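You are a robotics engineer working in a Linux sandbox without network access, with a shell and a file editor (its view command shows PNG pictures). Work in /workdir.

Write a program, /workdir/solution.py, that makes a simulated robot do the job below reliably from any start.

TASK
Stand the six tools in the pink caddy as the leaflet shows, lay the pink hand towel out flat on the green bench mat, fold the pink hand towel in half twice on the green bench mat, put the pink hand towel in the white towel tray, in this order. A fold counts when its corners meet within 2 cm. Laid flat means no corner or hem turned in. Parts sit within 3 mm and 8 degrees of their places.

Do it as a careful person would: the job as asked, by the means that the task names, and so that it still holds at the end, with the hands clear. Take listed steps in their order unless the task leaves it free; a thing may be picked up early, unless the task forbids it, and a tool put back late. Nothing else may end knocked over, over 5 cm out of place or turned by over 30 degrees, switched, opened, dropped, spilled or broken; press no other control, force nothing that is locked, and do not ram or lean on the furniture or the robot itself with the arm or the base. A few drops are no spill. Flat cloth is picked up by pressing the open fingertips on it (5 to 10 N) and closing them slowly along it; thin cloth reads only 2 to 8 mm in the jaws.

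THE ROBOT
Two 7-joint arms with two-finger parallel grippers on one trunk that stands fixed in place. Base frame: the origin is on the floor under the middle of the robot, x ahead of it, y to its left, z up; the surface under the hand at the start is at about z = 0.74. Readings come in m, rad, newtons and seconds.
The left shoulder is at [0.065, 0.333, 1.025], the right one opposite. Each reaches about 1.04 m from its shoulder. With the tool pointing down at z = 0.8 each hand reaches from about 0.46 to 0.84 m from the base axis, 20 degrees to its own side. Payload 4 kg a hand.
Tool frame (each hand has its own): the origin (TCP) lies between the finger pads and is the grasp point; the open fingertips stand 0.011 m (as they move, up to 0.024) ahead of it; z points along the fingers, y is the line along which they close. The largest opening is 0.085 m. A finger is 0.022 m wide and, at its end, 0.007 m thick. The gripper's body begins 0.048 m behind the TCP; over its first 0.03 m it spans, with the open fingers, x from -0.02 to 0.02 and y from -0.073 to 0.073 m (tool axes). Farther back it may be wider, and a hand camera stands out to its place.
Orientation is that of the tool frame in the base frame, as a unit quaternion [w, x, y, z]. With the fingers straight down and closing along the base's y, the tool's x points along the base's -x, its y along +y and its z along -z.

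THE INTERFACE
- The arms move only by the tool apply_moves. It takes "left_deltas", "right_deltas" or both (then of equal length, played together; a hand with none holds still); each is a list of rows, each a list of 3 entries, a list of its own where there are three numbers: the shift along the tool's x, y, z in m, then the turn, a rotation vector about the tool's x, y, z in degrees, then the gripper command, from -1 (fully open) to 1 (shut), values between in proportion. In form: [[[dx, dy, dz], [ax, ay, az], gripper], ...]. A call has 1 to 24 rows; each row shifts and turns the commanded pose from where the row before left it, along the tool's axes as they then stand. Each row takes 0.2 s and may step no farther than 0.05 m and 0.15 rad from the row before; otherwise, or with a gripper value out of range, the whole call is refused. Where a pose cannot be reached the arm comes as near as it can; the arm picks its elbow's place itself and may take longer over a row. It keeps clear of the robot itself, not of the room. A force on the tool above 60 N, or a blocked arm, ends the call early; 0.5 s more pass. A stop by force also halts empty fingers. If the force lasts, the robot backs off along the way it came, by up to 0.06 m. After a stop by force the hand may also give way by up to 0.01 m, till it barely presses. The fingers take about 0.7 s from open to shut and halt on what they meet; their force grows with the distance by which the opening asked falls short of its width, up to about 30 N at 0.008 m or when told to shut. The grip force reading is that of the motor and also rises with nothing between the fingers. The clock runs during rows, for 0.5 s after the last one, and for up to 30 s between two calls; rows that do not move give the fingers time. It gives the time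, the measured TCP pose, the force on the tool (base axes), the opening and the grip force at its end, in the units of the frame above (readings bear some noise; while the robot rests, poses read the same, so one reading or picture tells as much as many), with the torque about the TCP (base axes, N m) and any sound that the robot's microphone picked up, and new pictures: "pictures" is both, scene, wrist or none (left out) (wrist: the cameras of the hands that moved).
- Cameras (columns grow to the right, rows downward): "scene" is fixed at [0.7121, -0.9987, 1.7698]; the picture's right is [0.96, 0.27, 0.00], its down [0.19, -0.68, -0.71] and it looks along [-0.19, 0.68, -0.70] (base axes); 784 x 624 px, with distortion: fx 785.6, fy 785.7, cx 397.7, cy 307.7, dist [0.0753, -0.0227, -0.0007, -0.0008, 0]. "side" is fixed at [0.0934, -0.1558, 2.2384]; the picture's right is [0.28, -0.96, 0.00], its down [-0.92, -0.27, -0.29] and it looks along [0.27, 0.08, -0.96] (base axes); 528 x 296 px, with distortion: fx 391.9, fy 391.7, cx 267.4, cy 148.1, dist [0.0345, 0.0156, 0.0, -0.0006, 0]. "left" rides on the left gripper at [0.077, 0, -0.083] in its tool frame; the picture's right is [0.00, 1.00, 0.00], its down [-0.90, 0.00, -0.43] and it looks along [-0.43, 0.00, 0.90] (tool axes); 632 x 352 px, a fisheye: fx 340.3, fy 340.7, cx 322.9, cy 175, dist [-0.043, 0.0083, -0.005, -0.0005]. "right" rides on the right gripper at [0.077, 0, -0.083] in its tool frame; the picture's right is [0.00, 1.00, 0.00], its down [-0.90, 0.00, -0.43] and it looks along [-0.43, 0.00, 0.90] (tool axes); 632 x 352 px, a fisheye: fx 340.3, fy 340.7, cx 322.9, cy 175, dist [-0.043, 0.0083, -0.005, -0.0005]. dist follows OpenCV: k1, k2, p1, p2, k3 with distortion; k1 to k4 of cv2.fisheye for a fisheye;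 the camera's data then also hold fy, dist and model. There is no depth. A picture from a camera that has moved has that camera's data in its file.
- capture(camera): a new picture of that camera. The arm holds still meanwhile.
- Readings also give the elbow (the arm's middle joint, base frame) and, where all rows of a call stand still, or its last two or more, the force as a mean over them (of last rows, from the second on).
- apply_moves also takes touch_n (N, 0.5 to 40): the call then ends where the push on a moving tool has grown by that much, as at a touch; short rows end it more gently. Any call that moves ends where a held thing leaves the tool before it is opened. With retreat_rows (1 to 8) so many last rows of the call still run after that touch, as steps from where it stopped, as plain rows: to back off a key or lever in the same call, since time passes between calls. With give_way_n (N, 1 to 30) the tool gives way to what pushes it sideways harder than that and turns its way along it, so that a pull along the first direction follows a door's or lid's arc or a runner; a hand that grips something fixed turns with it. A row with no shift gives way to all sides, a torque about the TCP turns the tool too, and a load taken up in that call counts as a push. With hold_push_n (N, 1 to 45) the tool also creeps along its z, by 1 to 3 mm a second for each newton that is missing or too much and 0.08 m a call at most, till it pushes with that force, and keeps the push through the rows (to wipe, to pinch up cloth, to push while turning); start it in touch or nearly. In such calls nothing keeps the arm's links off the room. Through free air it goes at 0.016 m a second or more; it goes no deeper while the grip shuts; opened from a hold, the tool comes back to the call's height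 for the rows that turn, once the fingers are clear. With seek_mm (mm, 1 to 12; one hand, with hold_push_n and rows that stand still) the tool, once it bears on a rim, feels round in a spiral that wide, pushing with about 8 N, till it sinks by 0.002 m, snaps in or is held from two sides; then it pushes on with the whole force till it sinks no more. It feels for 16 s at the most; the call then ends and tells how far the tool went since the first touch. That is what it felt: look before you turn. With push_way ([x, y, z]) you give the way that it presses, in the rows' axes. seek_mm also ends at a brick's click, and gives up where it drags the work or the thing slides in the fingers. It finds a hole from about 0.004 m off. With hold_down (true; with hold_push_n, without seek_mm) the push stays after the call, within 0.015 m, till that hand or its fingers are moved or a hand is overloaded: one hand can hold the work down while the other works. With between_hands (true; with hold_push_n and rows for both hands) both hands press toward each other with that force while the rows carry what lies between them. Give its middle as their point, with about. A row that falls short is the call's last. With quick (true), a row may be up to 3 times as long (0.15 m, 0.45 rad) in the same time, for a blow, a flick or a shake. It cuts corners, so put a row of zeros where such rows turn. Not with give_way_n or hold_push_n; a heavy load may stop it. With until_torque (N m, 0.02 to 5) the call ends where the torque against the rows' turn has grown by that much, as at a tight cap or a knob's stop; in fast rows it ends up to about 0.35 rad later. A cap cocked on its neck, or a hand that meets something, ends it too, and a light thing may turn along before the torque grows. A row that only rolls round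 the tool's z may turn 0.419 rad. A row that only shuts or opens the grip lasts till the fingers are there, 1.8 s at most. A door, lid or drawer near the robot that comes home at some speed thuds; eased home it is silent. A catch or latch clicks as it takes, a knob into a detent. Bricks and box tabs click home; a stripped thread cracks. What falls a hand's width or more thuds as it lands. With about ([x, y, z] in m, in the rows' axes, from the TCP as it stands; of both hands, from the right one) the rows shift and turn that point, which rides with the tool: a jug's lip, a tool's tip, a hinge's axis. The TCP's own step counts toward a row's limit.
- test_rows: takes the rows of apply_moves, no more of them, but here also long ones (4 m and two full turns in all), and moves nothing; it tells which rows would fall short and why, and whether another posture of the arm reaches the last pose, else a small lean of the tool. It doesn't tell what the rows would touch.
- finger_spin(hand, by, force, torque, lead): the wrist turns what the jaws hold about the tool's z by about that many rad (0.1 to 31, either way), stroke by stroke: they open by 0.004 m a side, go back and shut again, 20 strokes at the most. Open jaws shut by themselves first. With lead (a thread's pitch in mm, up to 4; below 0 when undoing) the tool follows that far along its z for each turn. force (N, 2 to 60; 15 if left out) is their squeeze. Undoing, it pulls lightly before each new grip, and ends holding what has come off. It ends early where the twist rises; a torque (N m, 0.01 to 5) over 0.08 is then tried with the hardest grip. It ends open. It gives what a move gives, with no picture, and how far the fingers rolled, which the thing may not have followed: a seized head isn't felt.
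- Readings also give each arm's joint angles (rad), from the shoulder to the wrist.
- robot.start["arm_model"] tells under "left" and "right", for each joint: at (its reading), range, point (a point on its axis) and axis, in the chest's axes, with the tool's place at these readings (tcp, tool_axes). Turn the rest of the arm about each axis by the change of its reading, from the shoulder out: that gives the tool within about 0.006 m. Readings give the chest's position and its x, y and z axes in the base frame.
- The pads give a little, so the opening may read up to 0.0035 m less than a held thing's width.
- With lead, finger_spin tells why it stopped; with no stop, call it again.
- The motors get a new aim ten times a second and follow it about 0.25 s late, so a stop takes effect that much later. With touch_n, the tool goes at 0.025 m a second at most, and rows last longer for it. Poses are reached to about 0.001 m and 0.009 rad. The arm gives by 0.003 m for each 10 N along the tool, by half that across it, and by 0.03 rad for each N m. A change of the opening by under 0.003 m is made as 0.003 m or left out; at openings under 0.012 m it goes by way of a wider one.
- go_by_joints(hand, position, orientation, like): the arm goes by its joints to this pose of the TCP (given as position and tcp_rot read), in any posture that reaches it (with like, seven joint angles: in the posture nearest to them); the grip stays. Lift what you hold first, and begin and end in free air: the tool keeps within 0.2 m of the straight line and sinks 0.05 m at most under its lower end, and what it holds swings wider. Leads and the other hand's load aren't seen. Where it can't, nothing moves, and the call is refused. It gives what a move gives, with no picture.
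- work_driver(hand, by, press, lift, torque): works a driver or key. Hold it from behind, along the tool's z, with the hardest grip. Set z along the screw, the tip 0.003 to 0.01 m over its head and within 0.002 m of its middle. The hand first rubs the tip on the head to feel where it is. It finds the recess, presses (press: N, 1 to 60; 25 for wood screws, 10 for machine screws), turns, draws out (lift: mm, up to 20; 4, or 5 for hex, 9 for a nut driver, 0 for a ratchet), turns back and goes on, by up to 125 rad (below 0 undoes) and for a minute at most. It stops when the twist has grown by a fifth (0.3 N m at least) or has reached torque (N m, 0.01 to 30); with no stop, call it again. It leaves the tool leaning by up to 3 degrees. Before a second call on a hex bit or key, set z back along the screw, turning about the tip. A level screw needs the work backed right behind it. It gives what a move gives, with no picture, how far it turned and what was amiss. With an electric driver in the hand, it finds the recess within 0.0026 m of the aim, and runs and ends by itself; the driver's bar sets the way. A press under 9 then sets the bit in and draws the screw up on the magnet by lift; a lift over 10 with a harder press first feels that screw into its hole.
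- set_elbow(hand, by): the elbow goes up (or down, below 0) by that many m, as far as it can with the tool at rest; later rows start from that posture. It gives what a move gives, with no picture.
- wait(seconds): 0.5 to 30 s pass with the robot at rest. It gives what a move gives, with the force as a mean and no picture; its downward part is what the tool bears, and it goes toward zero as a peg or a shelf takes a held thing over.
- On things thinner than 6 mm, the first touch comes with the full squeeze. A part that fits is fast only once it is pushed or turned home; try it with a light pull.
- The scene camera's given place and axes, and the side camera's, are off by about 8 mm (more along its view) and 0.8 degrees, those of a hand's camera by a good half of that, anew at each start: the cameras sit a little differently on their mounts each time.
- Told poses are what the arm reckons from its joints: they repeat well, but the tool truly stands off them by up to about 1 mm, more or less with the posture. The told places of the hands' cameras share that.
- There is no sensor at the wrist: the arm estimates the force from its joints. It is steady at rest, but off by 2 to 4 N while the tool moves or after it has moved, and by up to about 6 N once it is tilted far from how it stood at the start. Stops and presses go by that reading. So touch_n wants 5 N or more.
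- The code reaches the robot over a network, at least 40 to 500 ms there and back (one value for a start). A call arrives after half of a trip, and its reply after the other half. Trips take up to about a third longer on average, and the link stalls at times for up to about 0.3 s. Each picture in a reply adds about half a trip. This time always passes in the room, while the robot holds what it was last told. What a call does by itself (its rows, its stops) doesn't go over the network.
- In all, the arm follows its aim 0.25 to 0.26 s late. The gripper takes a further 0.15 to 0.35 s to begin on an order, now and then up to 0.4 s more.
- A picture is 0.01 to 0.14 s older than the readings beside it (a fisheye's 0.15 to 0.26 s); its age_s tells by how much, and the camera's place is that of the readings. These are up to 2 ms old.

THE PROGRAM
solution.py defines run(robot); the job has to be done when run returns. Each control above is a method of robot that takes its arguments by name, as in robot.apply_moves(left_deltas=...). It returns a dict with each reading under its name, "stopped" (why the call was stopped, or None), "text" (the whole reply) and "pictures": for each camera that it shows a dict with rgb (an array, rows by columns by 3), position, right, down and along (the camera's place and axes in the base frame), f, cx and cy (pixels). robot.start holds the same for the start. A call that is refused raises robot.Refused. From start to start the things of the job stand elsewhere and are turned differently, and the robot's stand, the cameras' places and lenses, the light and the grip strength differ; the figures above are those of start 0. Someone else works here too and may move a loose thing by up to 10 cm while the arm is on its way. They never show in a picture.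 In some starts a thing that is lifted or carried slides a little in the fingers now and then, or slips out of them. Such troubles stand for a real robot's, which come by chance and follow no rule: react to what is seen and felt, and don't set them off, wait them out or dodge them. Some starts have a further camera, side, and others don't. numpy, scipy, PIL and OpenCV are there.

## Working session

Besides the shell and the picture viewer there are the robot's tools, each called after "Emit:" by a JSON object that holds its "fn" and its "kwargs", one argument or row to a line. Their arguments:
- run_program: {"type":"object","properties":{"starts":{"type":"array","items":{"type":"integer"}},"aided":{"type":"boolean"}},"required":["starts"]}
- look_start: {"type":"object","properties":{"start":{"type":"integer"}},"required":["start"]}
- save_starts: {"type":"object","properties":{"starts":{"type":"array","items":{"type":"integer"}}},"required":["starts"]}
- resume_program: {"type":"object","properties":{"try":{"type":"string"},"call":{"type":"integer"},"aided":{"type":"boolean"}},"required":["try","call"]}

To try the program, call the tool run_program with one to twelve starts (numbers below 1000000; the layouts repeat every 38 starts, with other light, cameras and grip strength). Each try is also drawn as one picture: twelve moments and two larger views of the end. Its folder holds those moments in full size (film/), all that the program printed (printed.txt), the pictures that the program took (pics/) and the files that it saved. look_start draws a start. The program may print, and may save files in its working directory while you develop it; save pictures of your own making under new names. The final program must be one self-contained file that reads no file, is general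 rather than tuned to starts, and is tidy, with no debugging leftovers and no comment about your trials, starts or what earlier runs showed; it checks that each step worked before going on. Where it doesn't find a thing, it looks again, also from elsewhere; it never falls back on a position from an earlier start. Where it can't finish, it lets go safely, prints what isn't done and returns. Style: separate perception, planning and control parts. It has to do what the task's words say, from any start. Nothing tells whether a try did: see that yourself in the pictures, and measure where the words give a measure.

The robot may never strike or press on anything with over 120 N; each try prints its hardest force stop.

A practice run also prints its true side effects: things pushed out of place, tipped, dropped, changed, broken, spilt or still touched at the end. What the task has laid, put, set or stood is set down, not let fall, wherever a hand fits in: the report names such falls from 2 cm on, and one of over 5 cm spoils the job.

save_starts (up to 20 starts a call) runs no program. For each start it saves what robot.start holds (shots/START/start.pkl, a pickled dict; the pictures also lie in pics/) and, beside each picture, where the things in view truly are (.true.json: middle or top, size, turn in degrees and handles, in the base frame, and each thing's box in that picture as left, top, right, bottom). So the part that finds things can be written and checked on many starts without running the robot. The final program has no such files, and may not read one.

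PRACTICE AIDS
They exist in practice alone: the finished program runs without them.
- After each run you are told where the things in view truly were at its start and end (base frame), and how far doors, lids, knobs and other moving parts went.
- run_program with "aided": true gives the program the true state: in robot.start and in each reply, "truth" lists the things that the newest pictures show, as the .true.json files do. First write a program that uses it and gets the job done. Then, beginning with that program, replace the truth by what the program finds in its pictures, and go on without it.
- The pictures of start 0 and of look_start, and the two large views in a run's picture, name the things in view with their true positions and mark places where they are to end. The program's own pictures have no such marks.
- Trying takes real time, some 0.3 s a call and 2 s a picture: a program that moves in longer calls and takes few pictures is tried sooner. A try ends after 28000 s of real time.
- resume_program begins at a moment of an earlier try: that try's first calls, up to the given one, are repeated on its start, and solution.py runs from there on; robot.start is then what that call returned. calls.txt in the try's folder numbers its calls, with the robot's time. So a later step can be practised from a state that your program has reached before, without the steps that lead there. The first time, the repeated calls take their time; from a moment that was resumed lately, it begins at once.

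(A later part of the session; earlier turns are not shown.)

```bash
cd /workdir; cat runs/070_start213/log.txt | head -120
```

```text
   0.0     1 mat [0.485 0.135 0.74 ] yaw 0.0 z [0. 0. 1.]
  10.0    12   #1 go_by   | r [0.405, -0.1952, 1.0399] e=[ 0.  -0.2 -0.1] [-0.1 -0.  -0.1] F=[0.7, 0.1, -0.4] w=0.0853 gf=0.0  
  19.4    23   #2 go_by   | l [0.4636, 0.4649, 1.0628] e=[-0.1 -0.1 -0. ] [ 0.1 -0.3 -0.3] F=[-1.5, 0.7, 1.1] w=0.0853 gf=0.0  
  19.4    25   #3 capture left
  19.4    26 find caddy [0.5246 0.5625 0.74  ] yaw 123.4 z [0. 0. 1.] TRUE [0.523, 0.567, 0.76] yaw 123.0 tilt 0 z [0.74, 0.78]
  19.4    27 find parts board [0.3594 0.4544 0.74  ] yaw -90.4 z [0. 0. 1.] TRUE [0.358, 0.46, 0.752] yaw -90.0 tilt 0 z [0.74, 0.764]
  26.6    35   #4 go_by   | l [0.3592, 0.4757, 1.0624] e=[-0.2 -0.  -0.4] [-0.2 -0.2  0.1] F=[1.0, -0.6, 1.0] w=0.0853 gf=0.1  
  26.6    37   #5 capture left
  26.6    37 find parts board [0.3546 0.4583 0.74  ] yaw -90.1 z [0. 0. 1.] TRUE [0.358, 0.46, 0.752] yaw -90.0 tilt 0 z [0.74, 0.764]
  33.4    44   #6 go_by   | l [0.5244, 0.5622, 0.9117] e=[ 0.4 -0.3 -0.3] [-0.3  0.   0.2] F=[-2.2, 0.0, 2.6] w=0.0853 gf=0.1  
  33.4    46   #7 capture left
  38.9    52   #8 go_by   | l [0.5245, 0.5634, 0.9123] e=[0.  0.3 0.3] [ 0.1 -0.1  0.1] F=[-2.1, -1.7, 1.4] w=0.0853 gf=0.1  
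  38.9    54   #9 capture left
  43.2    58   #10 go_by   | l [0.4389, 0.3604, 0.9122] e=[0.  0.  0.2] [-0.2  0.1 -0. ] F=[0.1, 0.6, 1.2] w=0.0853 gf=0.0  
  43.2    60   #11 capture left
  43.2    61 calibrate [  1.    0.3   1.1   0.5 -16.   -4.6  -0.8   4.   -1.    8.8  -5.8  -0. ] 779 / 858
  45.8    63   #12 go_by   | l [0.3454, 0.3714, 0.9871] e=[-0.2  0.2  0.1] [-0.1 -0.1 -0. ] F=[-0.5, 0.2, 2.0] w=0.0853 gf=0.0  
  45.8    66   #13 capture left
  50.8    70   #14 go_by   | l [0.3587, 0.4348, 0.9872] e=[-0.   0.1  0.2] [-0.2 -0.  -0.1] F=[-2.0, -1.2, 1.1] w=0.0853 gf=0.0  
  50.8    72   #15 capture left
  56.1    78   #16 go_by   | l [0.3783, 0.4579, 0.9872] e=[-0.2 -0.4  0.2] [-0.  -0.1 -0.2] F=[-1.3, -1.2, 0.5] w=0.0853 gf=0.1  
  56.1    80   #17 capture left
  56.1    81 find parts board [0.3592 0.4591 0.74  ] yaw -90.1 z [0. 0. 1.] TRUE [0.358, 0.46, 0.752] yaw -90.0 tilt 0 z [0.74, 0.764]
  56.1    82 find almond oil bottle [0.2992 0.4603 0.753 ] yaw -179.4 z [-1.   -0.01  0.  ] TRUE [0.257, 0.461, 0.753] yaw 90.0 tilt 90 z [0.736, 0.769]
  56.1    84 find shine block [0.4136 0.3278 0.74  ] yaw 71.7 z [0. 0. 1.] TRUE [0.413, 0.329, 0.785] yaw -108.0 tilt 0 z [0.74, 0.83]
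  56.1    89 find dusting brush [0.351  0.5972 0.74  ] yaw 57.4 z [0. 0. 1.] TRUE [0.35, 0.597, 0.789] yaw 115.0 tilt 0 z [0.74, 0.839]
  56.1    91 find glass nail file [0.3591 0.3976 0.744 ] yaw -90.1 z [0. 0. 1.] TRUE [0.358, 0.398, 0.806] yaw -90.0 tilt 0 z [0.744, 0.869]
  56.1    94 find balm stick [0.3593 0.5196 0.744 ] yaw -90.1 z [0. 0. 1.] TRUE [0.358, 0.52, 0.781] yaw -90.0 tilt 0 z [0.744, 0.818]
  56.1    96 find corrector pen [0.3593 0.4791 0.744 ] yaw -90.1 z [0. 0. 1.] TRUE [0.359, 0.48, 0.8] yaw -90.0 tilt 0 z [0.744, 0.856]
  56.1    96 plan almond oil bottle None
  56.1    96 plan almond oil bottle None
  56.1    97 plan almond oil bottle (Grip(turn=0, pitch=-56, height=0.051), 210)
  56.1    97 relay almond oil bottle (Grip(turn=180, pitch=100, height=0.016), '[0.649  0.3383 0.753 ] yaw -151.6 z [-0.88  -0.476  0.   ]')
  76.7   116   #18 go_by   | l [0.2536, 0.4596, 0.9273] e=[-0.1 -0.2  0.3] [ 0.  -0.2  0.2] F=[1.5, 0.5, 2.2] w=0.0853 gf=0.1  
  76.7   119   #19 capture left
  76.7   119 track parts board 187 / 188 [ 0.2 -0.2  4.2] [0.3594 0.4588 0.74  ] yaw -89.8 z [0. 0. 1.] TRUE [0.358, 0.46, 0.752] yaw -90.0 tilt 0 z [0.74, 0.764]
  76.7   119 track almond oil bottle 97 / 150 [-0.4  0.3 -0.3] [0.2988 0.4606 0.753 ] yaw -179.4 z [-1.   -0.01  0.  ] TRUE [0.257, 0.461, 0.753] yaw 90.0 tilt 90 z [0.736, 0.769]
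  76.7   119 track shine block 0 / 0 [0. 0. 0.] [0.4136 0.3278 0.74  ] yaw 71.7 z [0. 0. 1.] TRUE [0.413, 0.329, 0.785] yaw -108.0 tilt 0 z [0.74, 0.83]
  76.7   119 track dusting brush 42 / 61 [-0.2 -0.4  1.4] [0.3508 0.5968 0.74  ] yaw 57.4 z [0. 0. 1.] TRUE [0.35, 0.597, 0.789] yaw 115.0 tilt 0 z [0.74, 0.839]
  76.7   119 track glass nail file 103 / 125 [ 0.7 -0.1 -1.6] [0.3598 0.3974 0.744 ] yaw -90.2 z [0. 0. 1.] TRUE [0.358, 0.398, 0.806] yaw -90.0 tilt 0 z [0.744, 0.869]
  76.7   119 track balm stick 49 / 87 [-0.3  0.5 -0.2] [0.359  0.5201 0.744 ] yaw -90.1 z [0. 0. 1.] TRUE [0.358, 0.52, 0.781] yaw -90.0 tilt 0 z [0.744, 0.818]
  76.7   119 track corrector pen 64 / 117 [0.1 0.6 0.1] [0.3594 0.4796 0.744 ] yaw -90.1 z [0. 0. 1.] TRUE [0.359, 0.48, 0.8] yaw -90.0 tilt 0 z [0.744, 0.856]
  79.2   122   #20 apply 1  | l [0.2536, 0.4596, 0.9273] e=[-0.1 -0.2  0.3] [ 0.  -0.2  0.2] F=[1.5, 0.4, 2.2] w=0.04 gf=0.0  
  81.6   124   #21 apply 7  | l [0.2759, 0.4608, 0.8016] e=[-0.1  0.5  0.2] [-0.1  0.1  0.1] F=[0.3, -0.8, 2.9] w=0.04 gf=0.0  
  81.6   126   #22 capture left
  81.6   126 track almond oil bottle 77 / 148 [ 0.5  2.2 14.6] [0.2993 0.4627 0.753 ] yaw -178.6 z [-1.    -0.024  0.   ] TRUE [0.257, 0.461, 0.753] yaw 90.0 tilt 90 z [0.736, 0.769]
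  84.7   129   #23 apply 9 {'touch_n': 9} | l [0.2767, 0.4625, 0.7653] e=[ 0.2  0.3 -0.5] [-0.   0.1  0. ] F=[-0.2, 1.4, 1.6] w=0.04 gf=0.0  
  88.1   133   #24 apply 7  | l [0.2767, 0.4625, 0.7656] e=[ 0.2  0.3 -0.2] [-0. -0.  0.] F=[-0.2, 1.3, 1.7] w=0.0252 gf=20.2  
  89.5   137   #25 apply 3  | l [0.2767, 0.4622, 0.7953] e=[ 0.  -0.3 -0.3] [0. 0. 0.] F=[-1.9, 0.5, 0.0] w=0.0252 gf=19.8  
  91.6   140   #26 apply 6  | l [0.2765, 0.4624, 0.927] e=[-0.2  0.2  0.4] [-0.1 -0.  -0. ] F=[-2.3, 1.3, 1.0] w=0.0252 gf=19.7  
 108.1   166   #27 go_by   | l [0.629, 0.3281, 0.9267] e=[-0.1  0.6  0.1] [ 0.2 -0.  -0.2] F=[-0.6, 2.0, 0.9] w=0.0252 gf=19.4  
 110.1   170   #28 apply 6  | l [0.6288, 0.3271, 0.7998] e=[-0.3 -0.4 -0.8] [ 0.2 -0.  -0.3] F=[-0.8, 0.5, 2.2] w=0.0252 gf=19.7  
 113.5   175   #29 apply 13 {'touch_n': 6} | l [0.629, 0.327, 0.7657] e=[-0.1 -0.5  3.1] [ 0.2 -0.  -0.2] F=[-0.4, -1.0, 7.5] w=0.0252 gf=20.3  
 116.2   178   #30 apply 4  | l [0.629, 0.327, 0.7657] e=[-0.1 -0.5  3.1] [ 0.2 -0.  -0.2] F=[1.2, -1.0, 2.4] w=0.04 gf=0.1  
 118.4   182   #31 apply 7  | l [0.6283, 0.3265, 0.9243] e=[-0.7 -0.5 -0.2] [0. 0. 0.] F=[-1.5, 0.6, 0.0] w=0.0396 gf=0.0  
 118.4   182 plan almond oil bottle (Grip(turn=0, pitch=-56, height=0.051), 210)
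 120.3   184   #32 apply 1  | l [0.6287, 0.3266, 0.9241] e=[-0.3 -0.4 -0.4] [0. 0. 0.] F=[-1.3, 0.1, 0.3] w=0.0853 gf=0.0  
 130.5   193   #33 go_by   | l [0.619, 0.3217, 0.927] e=[0.4 0.4 0. ] [0.  0.  0.1] F=[-2.7, -0.8, 1.4] w=0.0853 gf=0.0  
 130.5   196   #34 capture left
 130.5   196 track parts board 87 / 114 [-2.9  2.9 12.3] [0.3563 0.4619 0.74  ] yaw -89.4 z [0. 0. 1.] TRUE [0.358, 0.46, 0.752] yaw -90.0 tilt 0 z [0.74, 0.764]
 130.5   196 track almond oil bottle 92 / 142 [-0.9 -0.8 -1. ] [0.6479 0.337  0.7531] yaw -59.6 z [-0.878 -0.478 -0.   ] TRUE [0.612, 0.318, 0.753] yaw 119.0 tilt 90 z [0.736, 0.769]
 130.5   196 track shine block 85 / 87 [-0.7  0.7  1. ] [0.4129 0.3285 0.74  ] yaw 71.7 z [0. 0. 1.] TRUE [0.413, 0.329, 0.785] yaw -108.0 tilt 0 z [0.74, 0.83]
 130.5   196 track dusting brush 125 / 187 [ -2.4   0.4 -11.8] [0.3486 0.5976 0.74  ] yaw 56.7 z [0. 0. 1.] TRUE [0.35, 0.597, 0.789] yaw 115.0 tilt 0 z [0.74, 0.839]
 130.5   196 track glass nail file 0 / 0 [0. 0. 0.] [0.3591 0.3976 0.744 ] yaw -90.1 z [0. 0. 1.] TRUE [0.358, 0.398, 0.806] yaw -90.0 tilt 0 z [0.744, 0.869]
 130.5   196 track balm stick 38 / 68 [-3.6  1.6 -2.5] [0.3557 0.5212 0.744 ] yaw -90.2 z [0. 0. 1.] TRUE [0.358, 0.52, 0.781] yaw -90.0 tilt 0 z [0.744, 0.818]
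 130.5   196 track corrector pen 9 / 9 [-0.3 -0.6  1.2] [0.3589 0.4784 0.744 ] yaw -90.0 z [0. 0. 1.] TRUE [0.359, 0.48, 0.8] yaw -90.0 tilt 0 z [0.744, 0.856]
 133.1   198   #35 apply 1  | l [0.619, 0.3217, 0.9271] e=[0.4 0.4 0.1] [0.  0.  0.1] F=[-2.7, -0.8, 1.4] w=0.0295 gf=0.0  
 137.1   203   #36 go_by   | l [0.583, 0.3015, 0.9263] e=[-0.5 -0.4  0.1] [ 0.2  0.1 -0. ] F=[-2.6, 0.1, 2.7] w=0.0295 gf=0.0  
 139.4   205   #37 apply 5  | l [0.5834, 0.3022, 0.8039] e=[-0.1  0.3  0.6] [ 0.2 -0.1 -0.1] F=[-2.6, 0.4, 3.3] w=0.0295 gf=0.0  
 139.4   208   #38 capture left
 139.4   208 track almond oil bottle 73 / 146 [ 0.6 -1.1  5.3] [0.6485 0.3359 0.7531] yaw -59.3 z [-0.876 -0.483 -0.   ] TRUE [0.612, 0.318, 0.753] yaw 119.0 tilt 90 z [0.736, 0.769]
 142.5   210   #39 apply 9 {'touch_n': 9} | l [0.5851, 0.3007, 0.7669] e=[0.9 0.3 0. ] [ 0.  -0.1  0.1] F=[-1.7, -1.9, 2.3] w=0.0295 gf=0.0  
 145.3   213   #40 apply 7  | l [0.5851, 0.3009, 0.7671] e=[0.9 0.5 0.2] [ 0.  -0.1  0.1] F=[-1.7, -1.6, 2.4] w=0.016 gf=19.4  
 146.7   215   #41 apply 3  | l [0.5859, 0.3013, 0.7973] e=[0.8 0.4 0.2] [ 0.   0.  -0.1] F=[-3.6, -1.3, 1.0] w=0.016 gf=19.2  
 149.1   220   #42 apply 7  | l [0.5855, 0.3025, 0.9682] e=[-0.4  1.2  0.1] [ 0.  -0.1  0. ] F=[-2.7, -0.5, -1.1] w=0.016 gf=18.6  
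 156.2   232   #43 go_by   | l [0.5638, 0.4937, 1.0122] e=[ 0.3  0.2 -0. ] [-0.2  0.2  0.1] F=[-3.8, -3.3, -1.0] w=0.016 gf=18.2  
 157.4   234   #44 apply 2  | l [0.5636, 0.4934, 0.9722] e=[ 0.1 -0.1 -0. ] [0.  0.1 0.1] F=[-2.2, -2.3, 1.1] w=0.016 gf=19.0  
 157.4   237   #45 capture left
 157.4   237 INHAND almond oil bottle true-nominal [ 1.  -0.1  0.3] true-fit [-0.1  0.6 -1.5] fit tip [-0. -0. -0.] tilt 2 yaw 6.7
 157.4   237 track caddy 0 / 0 [0. 0. 0.] [0.5238 0.5665 0.74  ] yaw 123.4 z [0. 0. 1.] TRUE [0.523, 0.567, 0.76] yaw 123.0 tilt 0 z [0.74, 0.78]
 160.0   240   #46 apply 6  | l [0.5627, 0.4947, 0.8621] e=[ 0.2  0.5 -0.6] [-0.  -0.1  0. ] F=[-5.1, -2.7, 1.2] w=0.016 gf=18.6  
 160.0   242   #47 capture left
 160.0   242 INHAND almond oil bottle true-nominal [-1.3  0.3 -2.4] true-fit [-0.6  0.3 -1.1] fit tip [-0. -0. -0.] tilt 5 yaw 4.6
 160.0   242 track caddy 74 / 99 [ 1.2  0.2 -1.5] [0.5249 0.5667 0.74  ] yaw 123.3 z [0. 0. 1.] TRUE [0.523, 0.567, 0.76] yaw 123.0 tilt 0 z [0.74, 0.78]
 162.5   246   #48 apply 11 {'touch_n': 8} | l [0.5646, 0.4941, 0.8524] e=[0. 0. 0.] [0. 0. 0.] F=[-4.0, -0.8, 4.0] w=0.016 gf=19.6 stopped in row 6 (left hand): the force on the tool changed  
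 170.8   261   #49 apply 4 {'hold_push_n': 10, 'seek_mm': 4} | l [0.5617, 0.4936, 0.8345] e=[0. 0. 0.] [0. 0. 0.] F=[-4.6, -1.9, 1.5] w=0.016 gf=19.1 stopped in row 4 (left hand): it sank and bears again, or is ['the left tool went since the first touch: [-0.0027, -0.0005, -0.0179]']
 172.3   265   #50 apply 4 {'touch_n': 12} | l [0.5622, 0.4933, 0.8245] e=[ 0.5 -0.3  2.6] [ 0.1 -0.3  0. ] F=[-2.9, -4.2, 8.3] w=0.016 gf=18.8  
 172.3   266   #51 capture left
 172.3   266 INHAND almond oil bottle true-nominal [-1.5  1.6 -0.7] true-fit [-2.3  1.5 -1.5] fit tip [0. 0. 0.] tilt 1 yaw 5.9
 175.5   270   #52 apply 4  | l [0.5621, 0.4934, 0.8243] e=[ 0.4 -0.2  2.4] [ 0.1 -0.2 -0. ] F=[-4.6, -2.7, 3.8] w=0.03 gf=0.0  
 177.3   272   #53 apply 5  | l [0.5618, 0.4934, 0.9446] e=[-0.3  0.  -0.1] [ 0.   0.2 -0. ] F=[-5.5, -2.6, 0.7] w=0.03 gf=0.1  
 179.9   275   #54 apply 3  | l [0.5617, 0.4936, 0.9449] e=[-0.4  0.2  0.2] [0. 0. 0.] F=[-4.8, -2.0, 0.5] w=0.0853 gf=0.0  
 179.9   277   #55 capture left
 179.9   277 track caddy 0 / 0 [0. 0. 0.] [0.5249 0.5667 0.74  ] yaw 123.3 z [0. 0. 1.] TRUE [0.523, 0.567, 0.76] yaw 123.0 tilt 0 z [0.74, 0.78]
 179.9   277 track almond oil bottle 10 / 11 [-1.6  0.   0. ] [0.5755 0.4873 0.752 ] yaw 123.3 z [0. 0. 1.] TRUE [0.575, 0.487, 0.792] yaw -141.0 tilt 0 z [0.752, 0.832]
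 179.9   277 plan shine block (Grip(turn=270, pitch=0, height=0.054), 270)
 187.8   285   #56 go_by   | l [0.4077, 0.3295, 0.9267] e=[-0.6  0.  -0.3] [ 0.   0.2 -0. ] F=[-3.3, 1.3, 3.0] w=0.0853 gf=0.0  
 187.8   287   #57 capture left
 187.8   287 track parts board 145 / 154 [-0.1 -0.   0.1] [0.3591 0.459  0.74  ] yaw -90.1 z [0. 0. 1.] TRUE [0.358, 0.46, 0.752] yaw -90.0 tilt 0 z [0.74, 0.764]
 187.8   287 track shine block 130 / 136 [ 0.9  0.8 13.4] [0.4145 0.3285 0.74  ] yaw 72.4 z [0. 0. 1.] TRUE [0.413, 0.329, 0.785] yaw -108.0 tilt 0 z [0.74, 0.83]
 187.8   287 track dusting brush 30 / 43 [-0.1 -0.8 -1.8] [0.3509 0.5964 0.74  ] yaw 57.3 z [0. 0. 1.] TRUE [0.35, 0.597, 0.789] yaw 115.0 tilt 0 z [0.74, 0.839]
 187.8   287 track glass nail file 92 / 124 [ 0.4  0.5 16.9] [0.3595 0.398  0.744 ] yaw -89.1 z [0. 0. 1.] TRUE [0.358, 0.398, 0.806] yaw -90.0 tilt 0 z [0.744, 0.869]
 187.8   287 track balm stick 12 / 16 [-0.1  0.4  1.5] [0.3592 0.5199 0.744 ] yaw -90.0 z [0. 0. 1.] TRUE [0.358, 0.52, 0.781] yaw -90.0 tilt 0 z [0.744, 0.818]
 187.8   287 track corrector pen 76 / 119 [-0.6  1.2  6.8] [0.3586 0.4803 0.744 ] yaw -89.7 z [0. 0. 1.] TRUE [0.359, 0.48, 0.8] yaw -90.0 tilt 0 z [0.744, 0.856]
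 190.1   289   #58 apply 1  | l [0.4082, 0.3297, 0.9271] e=[-0.1  0.2  0.1] [ 0.   0.1 -0. ] F=[-1.8, 1.1, 3.7] w=0.0379 gf=0.0  
 191.7   292   #59 apply 4  | l [0.414, 0.3284, 0.8635] e=[-0.5 -0.1 -0.6] [0.  0.1 0.4] F=[-2.3, 1.4, 2.6] w=0.0379 gf=0.0  
 191.7   294   #60 capture left
 191.7   294 track shine block 130 / 131 [-0.6  0.4  1.4] [0.4139 0.3289 0.74  ] yaw 72.5 z [0. 0. 1.] TRUE [0.413, 0.329, 0.785] yaw -108.0 tilt 0 z [0.74, 0.83]
 195.2   298   #61 apply 11 {'touch_n': 9} | l [0.4137, 0.3289, 0.8167] e=[-0.2 -0.  -0.7] [ 0.   0.1 -0.2] F=[-2.7, -1.5, 1.3] w=0.0379 gf=0.2  
 198.6   303   #62 apply 7  | l [0.4135, 0.3289, 0.8168] e=[-0.4 -0.  -0.6] [ 0.   0.1 -0.2] F=[-0.4, -0.6, 0.7] w=0.02 gf=14.1  
 200.0   306   #63 apply 3  | l [0.4132, 0.329, 0.8466] e=[-0.3  0.1 -0.2] [-0.   0.   0.1] F=[-1.3, -0.4, -0.7] w=0.02 gf=14.7  
 202.0   310   #64 apply 6  | l [0.4137, 0.3292, 0.9763] e=[ 0.5  0.2 -0.3] [0. 0. 0.] F=[-2.5, -0.9, 0.9] w=0.02 gf=13.9  
 206.0   318   #65 go_by   | l [0.555, 0.521, 0.9763] e=[ 0.1 -0.1 -0.3] [ 0.2 -0.1 -0.1] F=[-2.4, -0.9, 1.0] w=0.02 gf=13.5  
 206.0   320   #66 capture left
 206.0   320 INHAND shine block true-nominal [-1.1  0.4  0.5] true-fit [-1.6  0.3 -0.1] fit tip [ 0. -0. -0.] tilt 0 yaw -0.4
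 206.0   320 track caddy 175 / 183 [-2.  -0.8 -2.9] [0.5229 0.566  0.74  ] yaw 123.1 z [0. 0. 1.] TRUE [0.523, 0.567, 0.76] yaw 123.0 tilt 0 z [0.74, 0.78]
 208.6   325   #67 apply 6  | l [0.5525, 0.52, 0.8677] e=[ 0.2 -0.1 -0.5] [ 0.2 -0.1 -0.1] F=[-2.1, -0.4, 1.1] w=0.02 gf=13.7  
 208.6   327   #68 capture left
 208.6   327 INHAND shine block true-nominal [-2.1  0.3 -0.5] true-fit [-1.8  0.3 -0.6] fit tip [0. 0. 0.] tilt 0 yaw -0.3
 208.6   327 track caddy 115 / 127 [ 1.  -0.5  0.6] [0.5239 0.5655 0.74  ] yaw 123.2 z [0. 0. 1.] TRUE [0.523, 0.567, 0.76] yaw 123.0 tilt 0 z [0.74, 0.78]
```

```bash
cd /workdir; grep -v "track " runs/070_start213/log.txt | sed -n 75,190p | cut -c1-230
```

```text
 179.9   277   #55 capture left
 179.9   277 plan shine block (Grip(turn=270, pitch=0, height=0.054), 270)
 187.8   285   #56 go_by   | l [0.4077, 0.3295, 0.9267] e=[-0.6  0.  -0.3] [ 0.   0.2 -0. ] F=[-3.3, 1.3, 3.0] w=0.0853 gf=0.0  
 187.8   287   #57 capture left
 190.1   289   #58 apply 1  | l [0.4082, 0.3297, 0.9271] e=[-0.1  0.2  0.1] [ 0.   0.1 -0. ] F=[-1.8, 1.1, 3.7] w=0.0379 gf=0.0  
 191.7   292   #59 apply 4  | l [0.414, 0.3284, 0.8635] e=[-0.5 -0.1 -0.6] [0.  0.1 0.4] F=[-2.3, 1.4, 2.6] w=0.0379 gf=0.0  
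 191.7   294   #60 capture left
 195.2   298   #61 apply 11 {'touch_n': 9} | l [0.4137, 0.3289, 0.8167] e=[-0.2 -0.  -0.7] [ 0.   0.1 -0.2] F=[-2.7, -1.5, 1.3] w=0.0379 gf=0.2  
 198.6   303   #62 apply 7  | l [0.4135, 0.3289, 0.8168] e=[-0.4 -0.  -0.6] [ 0.   0.1 -0.2] F=[-0.4, -0.6, 0.7] w=0.02 gf=14.1  
 200.0   306   #63 apply 3  | l [0.4132, 0.329, 0.8466] e=[-0.3  0.1 -0.2] [-0.   0.   0.1] F=[-1.3, -0.4, -0.7] w=0.02 gf=14.7  
 202.0   310   #64 apply 6  | l [0.4137, 0.3292, 0.9763] e=[ 0.5  0.2 -0.3] [0. 0. 0.] F=[-2.5, -0.9, 0.9] w=0.02 gf=13.9  
 206.0   318   #65 go_by   | l [0.555, 0.521, 0.9763] e=[ 0.1 -0.1 -0.3] [ 0.2 -0.1 -0.1] F=[-2.4, -0.9, 1.0] w=0.02 gf=13.5  
 206.0   320   #66 capture left
 206.0   320 INHAND shine block true-nominal [-1.1  0.4  0.5] true-fit [-1.6  0.3 -0.1] fit tip [ 0. -0. -0.] tilt 0 yaw -0.4
 208.6   325   #67 apply 6  | l [0.5525, 0.52, 0.8677] e=[ 0.2 -0.1 -0.5] [ 0.2 -0.1 -0.1] F=[-2.1, -0.4, 1.1] w=0.02 gf=13.7  
 208.6   327   #68 capture left
 208.6   327 INHAND shine block true-nominal [-2.1  0.3 -0.5] true-fit [-1.8  0.3 -0.6] fit tip [0. 0. 0.] tilt 0 yaw -0.3
 212.2   333   #69 apply 11 {'touch_n': 8} | l [0.5536, 0.52, 0.8287] e=[0.1 0.4 2.6] [-0.  -0.1 -0.3] F=[-3.6, -2.1, 7.3] w=0.02 gf=13.8  
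 214.8   337   #70 apply 4  | l [0.5535, 0.5201, 0.8287] e=[-0.   0.5  2.6] [-0.  -0.1 -0.3] F=[-2.5, -1.8, 2.9] w=0.0379 gf=0.2  
 216.4   339   #71 apply 4  | l [0.5539, 0.5198, 0.9235] e=[ 0.4 -0.3  0.3] [-0.1 -0.1 -0. ] F=[-0.5, 0.8, -0.2] w=0.0379 gf=0.2  
 218.6   342   #72 apply 3  | l [0.5535, 0.52, 0.9231] e=[ 0.  -0.1 -0.1] [0. 0. 0.] F=[-1.9, 0.0, 2.3] w=0.0853 gf=0.1  
 218.6   343   #73 capture left
 218.6   344 plan dusting brush (Grip(turn=0, pitch=0, height=0.07), 300)
 233.9   361   #74 go_by   | l [0.348, 0.5924, 0.9277] e=[-0.  -0.1  0.7] [ 0.1 -0.1 -0.3] F=[-0.7, 1.2, 1.7] w=0.0853 gf=0.1  
 233.9   363   #75 capture left
 236.2   366   #76 apply 1  | l [0.348, 0.5925, 0.9276] e=[-0.  -0.   0.6] [ 0.1 -0.1  0.1] F=[-0.5, 1.0, 1.5] w=0.0424 gf=0.1  
 237.8   367   #77 apply 4  | l [0.3507, 0.5969, 0.8715] e=[-0.3 -0.3 -0.1] [0.1 0.1 0.1] F=[-1.8, 0.1, 1.1] w=0.0424 gf=0.0  
 237.8   369   #78 capture left
 240.9   373   #79 apply 9 {'touch_n': 9} | l [0.351, 0.5969, 0.8332] e=[-0.  -0.3  0.1] [0.1 0.1 0.1] F=[-0.6, -0.1, 3.1] w=0.0424 gf=0.1  
 243.9   376   #80 apply 7  | l [0.3511, 0.5969, 0.8336] e=[ 0.1 -0.3  0.5] [ 0.1 -0.1  0.1] F=[-0.7, 0.1, 3.1] w=0.0276 gf=19.4  
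 245.3   378   #81 apply 3  | l [0.3508, 0.5967, 0.8635] e=[-0.3 -0.2 -0.1] [0. 0. 0.] F=[-1.0, -0.6, -0.6] w=0.0276 gf=20.1  
 247.4   381   #82 apply 6  | l [0.3499, 0.5966, 0.9939] e=[-0.9 -0.1  0.5] [0. 0. 0.] F=[-0.9, 0.5, 0.0] w=0.0276 gf=19.8  
 249.6   385   #83 go_by   | l [0.5139, 0.5798, 0.9933] e=[-0.1 -0.2 -0.1] [-0.   0.3  0.3] F=[-2.7, 0.4, 1.6] w=0.0276 gf=19.8  
 249.6   387   #84 capture left
 249.6   389 INHAND dusting brush true-nominal [-0.9 -0.8  0.3] true-fit [-0.5 -0.3 -0.1] fit tip [ 0. -0. -3.] tilt 1 yaw -2.9
 254.0   394   #85 apply 6  | l [0.5152, 0.5811, 0.8855] e=[-0.1  0.1  0.3] [-0.1  0.1  0.3] F=[-1.7, -0.7, 1.1] w=0.0276 gf=20.1  
 254.0   396   #86 capture left
 254.0   397 INHAND dusting brush true-nominal [-0.9  0.4  0.7] true-fit [-0.1  1.   0.9] fit tip [ 0.  0. -0.] tilt 1 yaw -0.0
 258.8   404   #87 apply 11 {'touch_n': 8} | l [0.5151, 0.582, 0.8456] e=[-0.   0.3  2.2] [-0.  0. -0.] F=[-5.0, 0.8, 7.0] w=0.0276 gf=20.4  
 261.4   408   #88 apply 4  | l [0.5149, 0.5821, 0.8456] e=[-0.2  0.4  2.2] [ 0.2  0.1 -0. ] F=[-2.3, 0.4, 2.9] w=0.042 gf=0.0  
 263.1   410   #89 apply 4  | l [0.5147, 0.5821, 0.9225] e=[-0.2  0.  -0.3] [0. 0. 0.] F=[-0.6, 0.5, 1.8] w=0.042 gf=0.0  
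 265.2   412   #90 apply 3  | l [0.5148, 0.582, 0.9222] e=[-0.1 -0.1 -0.6] [0. 0. 0.] F=[-0.7, 0.5, 1.9] w=0.0853 gf=0.1  
 265.2   414   #91 capture left
 265.2   414 seen_at dusting brush 0.69
 265.2   414 plan glass nail file (Grip(turn=0, pitch=0, height=0.07), 180)
 278.0   428   #92 go_by   | l [0.3593, 0.4033, 0.927] e=[0.2 0.2 0. ] [-0.2  0.   0.1] F=[-1.7, 0.4, 2.1] w=0.0853 gf=0.0  
 278.0   431   #93 capture left
 280.5   434   #94 apply 1  | l [0.3593, 0.4032, 0.9269] e=[ 0.2  0.1 -0.1] [-0.  -0.2  0.1] F=[-1.7, 0.5, 2.0] w=0.0176 gf=0.0  
 281.7   435   #95 apply 2  | l [0.3578, 0.3974, 0.9034] e=[-0.5  0.1 -0.3] [-0.  -0.2  0.1] F=[-1.5, 2.0, 3.8] w=0.0181 gf=0.1  
 281.7   437   #96 capture left
 286.1   441   #97 apply 15 {'touch_n': 9} | l [0.3585, 0.3969, 0.8378] e=[ 0.1  0.  -0.2] [-0.  -0.2  0. ] F=[-2.3, -0.5, 2.0] w=0.0181 gf=0.0  
 298.1   462   #98 apply 7  | l [0.3585, 0.397, 0.8377] e=[ 0.1  0.1 -0.3] [-0.  -0.2  0. ] F=[-2.4, -0.4, 2.1] w=0.0041 gf=2.2  
 299.4   466   #99 apply 3  | l [0.3578, 0.3968, 0.8674] e=[-0.7 -0.2 -0.3] [-0.1  0.1  0. ] F=[-0.7, 0.9, -1.1] w=0.0041 gf=1.6  
 302.0   470   #100 apply 6  | l [0.3572, 0.3967, 0.9932] e=[-0.6 -0.1 -0.3] [-0.1  0.1  0. ] F=[-1.2, 0.7, 0.9] w=0.0 gf=16.6  
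 304.7   474   #101 go_by   | l [0.5337, 0.5523, 0.9935] e=[-0.1  0.7  0. ] [ 0.1 -0.2 -0.1] F=[-1.1, -0.4, 2.1] w=0.0 gf=16.9  
 304.7   474 SETBACK the glass nail file has slipped out
 306.8   476   #102 apply 1  | l [0.5336, 0.5519, 0.9939] e=[-0.2  0.3  0.4] [ 0.1 -0.1  0. ] F=[-1.0, -0.4, 2.4] w=0.0853 gf=0.1  
 313.8   484   #103 go_by   | l [0.4723, 0.4594, 1.0631] e=[-0.2  0.2  0.3] [-0.1 -0.2 -0.1] F=[-2.4, -0.5, 1.0] w=0.0853 gf=0.1  
 313.8   486   #104 capture left
 313.8   487 find caddy [0.5242 0.5677 0.74  ] yaw 123.0 z [0. 0. 1.] TRUE [0.523, 0.567, 0.76] yaw 123.0 tilt 0 z [0.74, 0.78]
 313.8   487 find parts board [0.3595 0.4605 0.74  ] yaw -89.8 z [0. 0. 1.] TRUE [0.358, 0.46, 0.752] yaw -90.0 tilt 0 z [0.74, 0.764]
 323.4   497   #105 go_by   | l [0.3483, 0.373, 0.9865] e=[-0.5 -0.2 -0.5] [0.2 0.2 0.1] F=[0.1, -0.2, 2.1] w=0.0853 gf=0.0  
 323.4   499   #106 capture left
 328.4   504   #107 go_by   | l [0.3638, 0.4368, 0.9873] e=[ 0.1 -0.2  0.3] [-0.2  0.1  0. ] F=[-1.7, -0.5, 1.5] w=0.0853 gf=0.0  
 328.4   506   #108 capture left
 333.7   511   #109 go_by   | l [0.3836, 0.4603, 0.9868] e=[ 0.2 -0.2 -0.2] [0.  0.1 0.2] F=[-2.3, -0.3, 1.3] w=0.0853 gf=0.0  
 333.7   514   #110 capture left
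 333.7   514 find parts board [0.3591 0.4591 0.74  ] yaw -90.1 z [0. 0. 1.] TRUE [0.358, 0.46, 0.752] yaw -90.0 tilt 0 z [0.74, 0.764]
 333.7   517 find glass nail file [0.6905 0.1411 0.742 ] yaw -173.5 z [ 0.113 -0.994  0.   ] TRUE [0.417, 0.401, 0.76] yaw -86.0 tilt 107 z [0.74, 0.781]
 333.7   519 find balm stick [0.3592 0.5196 0.744 ] yaw -90.1 z [0. 0. 1.] TRUE [0.358, 0.52, 0.781] yaw -90.0 tilt 0 z [0.744, 0.818]
 333.7   521 find corrector pen [0.3592 0.4791 0.744 ] yaw -90.1 z [0. 0. 1.] TRUE [0.359, 0.48, 0.8] yaw -90.0 tilt 0 z [0.744, 0.856]
 333.7   521 plan glass nail file None
 333.7   521 plan glass nail file None
 333.7   521 plan glass nail file None
 333.7   521 plan glass nail file None
 333.7   521 plan glass nail file None
 333.7   522 plan glass nail file None
 333.7   522 plan glass nail file None
 333.7   522 plan glass nail file None
 333.7   522 plan glass nail file None
 333.7   522 plan glass nail file None
 333.7   522 plan glass nail file None
 333.7   522 plan glass nail file None
 333.7   523 plan glass nail file None
 333.7   523 plan glass nail file None
 333.7   523 plan glass nail file None
 333.7   523 plan glass nail file None
 333.7   523 plan glass nail file None
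 333.7   523 plan glass nail file None
 333.7   523 plan glass nail file None
 333.7   523 plan glass nail file None
 333.7   523 plan glass nail file None
 333.7   523 plan glass nail file None
 333.7   523 plan glass nail file None
 333.7   524 plan glass nail file None
 333.7   524 plan glass nail file None
 333.7   524 plan glass nail file None
 333.7   524 plan glass nail file None
 333.7   524 plan glass nail file None
 333.7   524 plan glass nail file None
 333.7   524 plan glass nail file None
 333.7   524 plan glass nail file None
 333.7   524 plan glass nail file None
 333.7   524 plan glass nail file None
 333.7   524 plan glass nail file None
 333.7   524 plan glass nail file None
 333.7   525 plan glass nail file None
 333.7   525 plan glass nail file None
 333.7   525 plan glass nail file None
 333.7   525 plan glass nail file None
 333.7   525 plan glass nail file None
 333.7   525 plan glass nail file None
 333.7   525 plan glass nail file None
 333.7   525 plan glass nail file None
 333.7   525 plan glass nail file None
 333.7   525 plan glass nail file None
```

```bash
cd /workdir; cat src/e_tools.py
```

```text
# ---------------------------------------------------------------- filling the caddy


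class CaddyJob:
    """Stands the tools in the caddy, with the left hand."""

    hand = "left"

    def __init__(self, bench):
        self.bench, self.rig, self.things = bench, bench.rig, bench.things
        self.seated, self.grip_width, self.opening, self.picked_at = [], 0.0, 0.0, None

    # Finding the things

    def places_to_look(self):
        places = [(0, 0.33, 180), (-0.1, 0.33, 90), (0.1, 0.33, 150),
                  (-0.1, 0.1, 180), (0, 0.48, 90), (0.05, -0.1, 180)]
        return [(self.things[MAT].p + [x, y, 0], yaw) for x, y, yaw in places]

    def find_holders(self):
        """Looks from one place after another till the caddy and the board have each been seen whole."""
        missing, places, yaws = [CADDY, BOARD], self.places_to_look(), [90, 180, 135, 45]
        while missing and places:
            view = self.bench.look_at(self.hand, *places.pop(0), 0.42, 12)
            for shape in list(missing) if view else []:
                pose = find_holder(shape, [view], without(self.things, *TOOLS) | {MAT: self.things[MAT]})
                if pose is None:
                    continue
                self.things[shape] = pose
                if shows_both_ends(view, shape, pose) or not yaws:
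                    missing.remove(shape)
                else:
                    places.insert(0, (pose.p, yaws.pop(0)))
        if missing:
            raise Setback(f"the {missing[0].name} was not found")
        self.things.update({tool: socket(tool, CADDY, self.things[CADDY]) for tool in self.seated})

    def calibrate(self):
        """Finds how the hand's camera sits, from views of the caddy from three sides."""
        for height in (0.25, 0.29):
            views = self.bench.look_round(self.hand, self.things[CADDY].p, (180, 100, 20), height)
            error, poses, fit = calibrate(views, self.things, [CADDY, MAT])
            if len(views) > 1 and fit.share > 0.5:
                self.rig.mount_errors[self.hand] = error
                self.things.update(poses)
                return
            self.find_holders()
        raise Setback("the hand's camera could not be set against the caddy")

    def find_tools(self):
        """Finds the board and all tools that are not yet in the caddy."""
        missing = [tool for tool in TOOLS if tool not in self.seated]
        for tool in missing:
            self.things.pop(tool, None)
        middles = [self.things[BOARD].p, self.things[CADDY].p] + [place for place, _ in self.places_to_look()[:4]]
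        for k, middle in enumerate(middles):
            views = self.bench.look_round(self.hand, middle, (20, 100, 180)[::1 if k % 2 == 0 else -1], 0.33)
            if k == 0:
                board = find_holder(BOARD, views, self.things)
                self.things[BOARD] = self.things[BOARD] if board is None else board
            for tool in list(missing):
                pose = find_tool(tool, views, self.things)
                if pose is not None:
                    self.things[tool] = pose
                    missing.remove(tool)
            if not missing:
                return
        raise GivenUp(f"the {missing[0].name} was not found")

    def scene(self):
        """The things on the bench and the one in the hand."""
        hand = self.rig.pose(self.hand)
        return self.things | {tool: hand @ held for tool, held in self.bench.held[self.hand].items()}

    def is_in(self, holder, tool):
        return tool in self.things and stands_in(tool, self.things[tool], holder, self.things)

    def holder_is_there(self, holder, view, refine=True):
        """Checks that the caddy or the board has not been moved; refines its place and that of the tools in it."""
        pose, fit = track(holder, self.things[holder], [view], self.scene(), leeway=(0.002, 0.002, 0.02))
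        if refine and fit.expected >= 60 and fit.share > 0.4:
            self.things.update({tool: socket(tool, holder, pose) for tool in TOOLS if self.is_in(holder, tool)})
            self.things[holder] = pose
        return fit.expected < 30 or fit.share > (0.25 if refine else 0.08)

    def tool_is_there(self, tool, view, refine=True):
        """Checks that a tool has not been moved, and refines its place."""
        holder = next((holder for holder in (BOARD, CADDY) if self.is_in(holder, tool)), None)
        if refine and holder and not self.holder_is_there(holder, view):
            return False
        pose, fit = track(tool, self.things[tool], [view], self.scene(), leeway=(0.002, 0.002, 0.02))
        plain = fit.expected >= 30 and fit.share > 0.4
        if plain and refine and not holder:
            self.things[tool] = pose
        clarity = seen_at(tool, self.things[tool], view, self.scene())
        return clarity is None or clarity > 0.55 or (plain and np.linalg.norm(pose.p - self.things[tool].p) < 0.004)

    # Handling one tool

    def pick(self, tool, grip):
        bench, rig, hand = self.bench, self.rig, self.hand
        goal, width, self.opening = grip.on(tool, self.things[tool]), grip.width(tool), grip.opening(tool)
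        view = bench.look_at(hand, self.things[tool].to_world(UP * tool.height / 2), wrap(goal.yaw + 180), 0.27)
        loose = [shape for shape in TOOLS if shape not in self.seated]
        if view and not (self.holder_is_there(BOARD, view, refine=False)
                         and all(self.tool_is_there(shape, view, refine=shape is tool) for shape in loose)):
            raise Setback("something has been moved")
        goal = grip.on(tool, self.things[tool])
        top = self.things[tool].to_world(tool.wireframe)[:, 2].max()
        above = top + 0.012 - lowest({gripper(self.opening): ORIGIN}, goal)
        rig.set_fingers([hand], self.opening, rest=0)
        bench.travel(hand, rig.arms[hand].within_reach(goal.raised(above)))
        if not self.tool_is_there(tool, rig.look(hand)):
            raise Setback(f"the {tool.name} has been moved")
        goal = grip.on(tool, self.things[tool])
        rig.glide({hand: [rig.arms[hand].within_reach(goal.raised(above)), goal]}, step=0.005, touch_n=9)
        if rig.pose(hand).p[2] - goal.p[2] > 0.003:
            raise Setback(f"the fingers met something above the {tool.name}")
        rig.set_fingers([hand], max(0.0, width - 0.01), rows=5, rest=2)
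        if not max(0.0005, width * (1 - tool.give) - 0.0037) < rig.width(hand) < width + 0.0015:
            rig.set_fingers([hand], self.opening)
            bench.rise(hand)
            raise Setback(f"the {tool.name} is not rightly between the pads")
        self.picked_at, self.grip_width = self.things.pop(tool), rig.width(hand)
        centring = goal.R[:, 1] * (goal.R[:, 1] @ (rig.pose(hand).p - goal.p))
        bench.held[hand][tool] = Pose(rig.pose(hand).p, goal.R).inverse() @ self.picked_at.shifted(centring)
        rig.glide({hand: [rig.pose(hand).raised(0.03)]}, step=0.012)

    def look_at_load(self, tool, pushed):
        """Looks how the tool sits in the hand. Gives the view, and whether it showed the tool."""
        rig, hand, load = self.rig, self.hand, self.bench.held[self.hand]
        if rig.width(hand) < self.grip_width - 0.002:
            raise Setback(f"the {tool.name} has slipped out")
        view = rig.look(hand)
        held = find_held(tool, load[tool], rig.pose(hand), view, without(self.things), pushed)
        load[tool] = held or load[tool]
        return view, held is not None

    def release(self, tool):
        bench, rig, hand = self.bench, self.rig, self.hand
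        self.things[tool] = rig.pose(hand) @ bench.held[hand].pop(tool)
        rig.set_fingers([hand], self.opening, rows=3)
        bench.rise(hand)

    def hand_pose(self, tool, pose):
        """Where the hand has to be for the held tool to have this pose."""
        return pose @ self.bench.held[self.hand][tool].inverse()

    def feel_in(self, tool, seat, holder):
        """Lowers the tool to its seat in a socket, feeling round where it meets the rim. True once it is down."""
        rig, hand, depth = self.rig, self.hand, BENCH_Z + holder.height - seat.p[2]

        def height():
            return self.scene()[tool].p[2] - seat.p[2]

        way_down = [self.hand_pose(tool, seat.raised(z)) for z in (depth + 0.005, -0.002)]
        rig.glide({hand: way_down}, step=0.004, touch_n=8)
        if height() < 0.008:
            return True
        down = (rig.pose(hand).R.T @ -UP).tolist()
        rig.set_fingers([hand], None, rows=4, rest=0, hold_push_n=10, seek_mm=4, push_way=down)
        if 0.003 < height() < depth - 0.003:
            rig.glide({hand: [rig.pose(hand).raised(-height() - 0.002)]}, step=0.004, touch_n=12)
        if height() > 0.012:
            return False
        shown = self.look_at_load(tool, pushed=True)[1]
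        return shown and height() < 0.012 and self.scene()[tool].R[2, 2] > math.cos(math.radians(6))

    def lift_out(self, tool, holder):
        """Raises the held tool clear of the caddy or the board."""
        rise = BENCH_Z + holder.height + 0.012 - self.scene()[tool].p[2]
        self.rig.glide({self.hand: [self.rig.pose(self.hand).raised(max(rise, 0.005))]}, step=0.01)

    def seat(self, tool, turn):
        """Stands the held tool in its socket in the caddy."""
        bench, hand = self.bench, self.hand

        def seat():
            return seat_in_caddy(tool, self.things[CADDY], turn)

        for attempt in range(4):
            over = self.hand_pose(tool, seat().raised(SOCKET_DEPTH))
            bench.travel(hand, bench.around(hand).ascent(over, bench.load(hand))[-1])
            if not self.holder_is_there(CADDY, self.look_at_load(tool, attempt > 0)[0]):
                self.find_holders()
                continue
            bench.travel(hand, self.hand_pose(tool, seat().raised(SOCKET_DEPTH + 0.012)))
            if self.holder_is_there(CADDY, self.look_at_load(tool, attempt > 0)[0]):
                if self.feel_in(tool, seat(), CADDY):
                    return self.release(tool)
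                self.lift_out(tool, CADDY)
        raise Setback(f"the {tool.name} does not go into its socket")

    def set_down(self, tool, rest):
        """Sets the held tool down on the bench, or back into the board."""
        bench, rig, hand = self.bench, self.rig, self.hand
        bench.travel(hand, self.hand_pose(tool, rest.raised(0.035)))
        if stands_in(tool, rest, BOARD, self.things):
            self.feel_in(tool, rest, BOARD)
        else:
            rig.glide({hand: [self.hand_pose(tool, rest.raised(-0.003))]}, step=0.003, touch_n=6)
        self.release(tool)

    def confirm_seated(self, tool):
        """Looks whether the tool stands in its socket."""
        self.rig.set_fingers([self.hand], FULL_OPENING, rest=2)
        self.things[tool] = socket(tool, CADDY, self.things[CADDY])
        if not self.tool_is_there(tool, self.rig.look(self.hand)):
            raise Setback(f"the {tool.name} does not stand in its socket")

    def move_on(self, tool, tried):
        """Takes the tool to its socket, or to a place from which it can go there."""
        around = self.bench.around(self.hand, tool)
        plan = plan_seating(around, tool, self.things[tool], tried) or plan_seating(around, tool, self.things[tool])
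        if plan is None:
            relay = plan_relay(around, tool, self.things[tool])
            if relay is None:
                raise Setback(f"the {tool.name} cannot be gripped where it is")
            self.pick(tool, relay[0])
            self.set_down(tool, relay[1])
        else:
            tried.append(plan)
            self.pick(tool, plan[0])
            self.seat(tool, plan[1])
            self.confirm_seated(tool)

    def stand(self, tool):
        tried, trouble = [], None
        for _ in range(7):
            try:
                if trouble or tool not in self.things:
                    self.start_afresh()
                    trouble = None
                if not self.is_in(CADDY, tool):
                    self.move_on(tool, tried)
                if self.is_in(CADDY, tool):
                    return self.seated.append(tool)
            except GivenUp:
                raise
            except Setback as setback:
                trouble = setback
        raise trouble or Setback(f"the {tool.name} did not get to its socket")

    def put_back(self):
        """Sets what is still in the hand down where it came from."""
        held = self.bench.held[self.hand]
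        if not self.rig.grips(self.hand):
            held.clear()
        for tool in list(held):
            self.set_down(tool, self.picked_at)

    def start_afresh(self):
        self.put_back()
        self.bench.rise(self.hand)
        self.find_holders()
        self.find_tools()

    def strays(self):
        """The tools that a look at the filled caddy from the side does not show in it."""
        caddy = self.things[CADDY]
        yaws = sorted((caddy.yaw + 90, caddy.yaw - 90), key=lambda yaw: abs(wrap(yaw - 150))) + [180, 90]
        view = next(filter(None, (self.bench.look_at(self.hand, caddy.p, yaw, 0.27, -10) for yaw in yaws)), None)
        if view is None or not self.holder_is_there(CADDY, view):
            return TOOLS
        return [tool for tool in TOOLS if not self.tool_is_there(tool, view, refine=False)]

    def undone(self):
        return [f"standing the {tool.name} in the caddy" for tool in TOOLS if tool not in self.seated]

    def run(self):
        self.bench.park(other(self.hand))
        self.find_holders()
        self.calibrate()
        self.find_tools()
        for tool in TOOLS:
            self.stand(tool)
        strays = self.strays()
        for tool in strays:
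            self.seated.remove(tool)
            del self.things[tool]
        for tool in strays:
            self.stand(tool)
```

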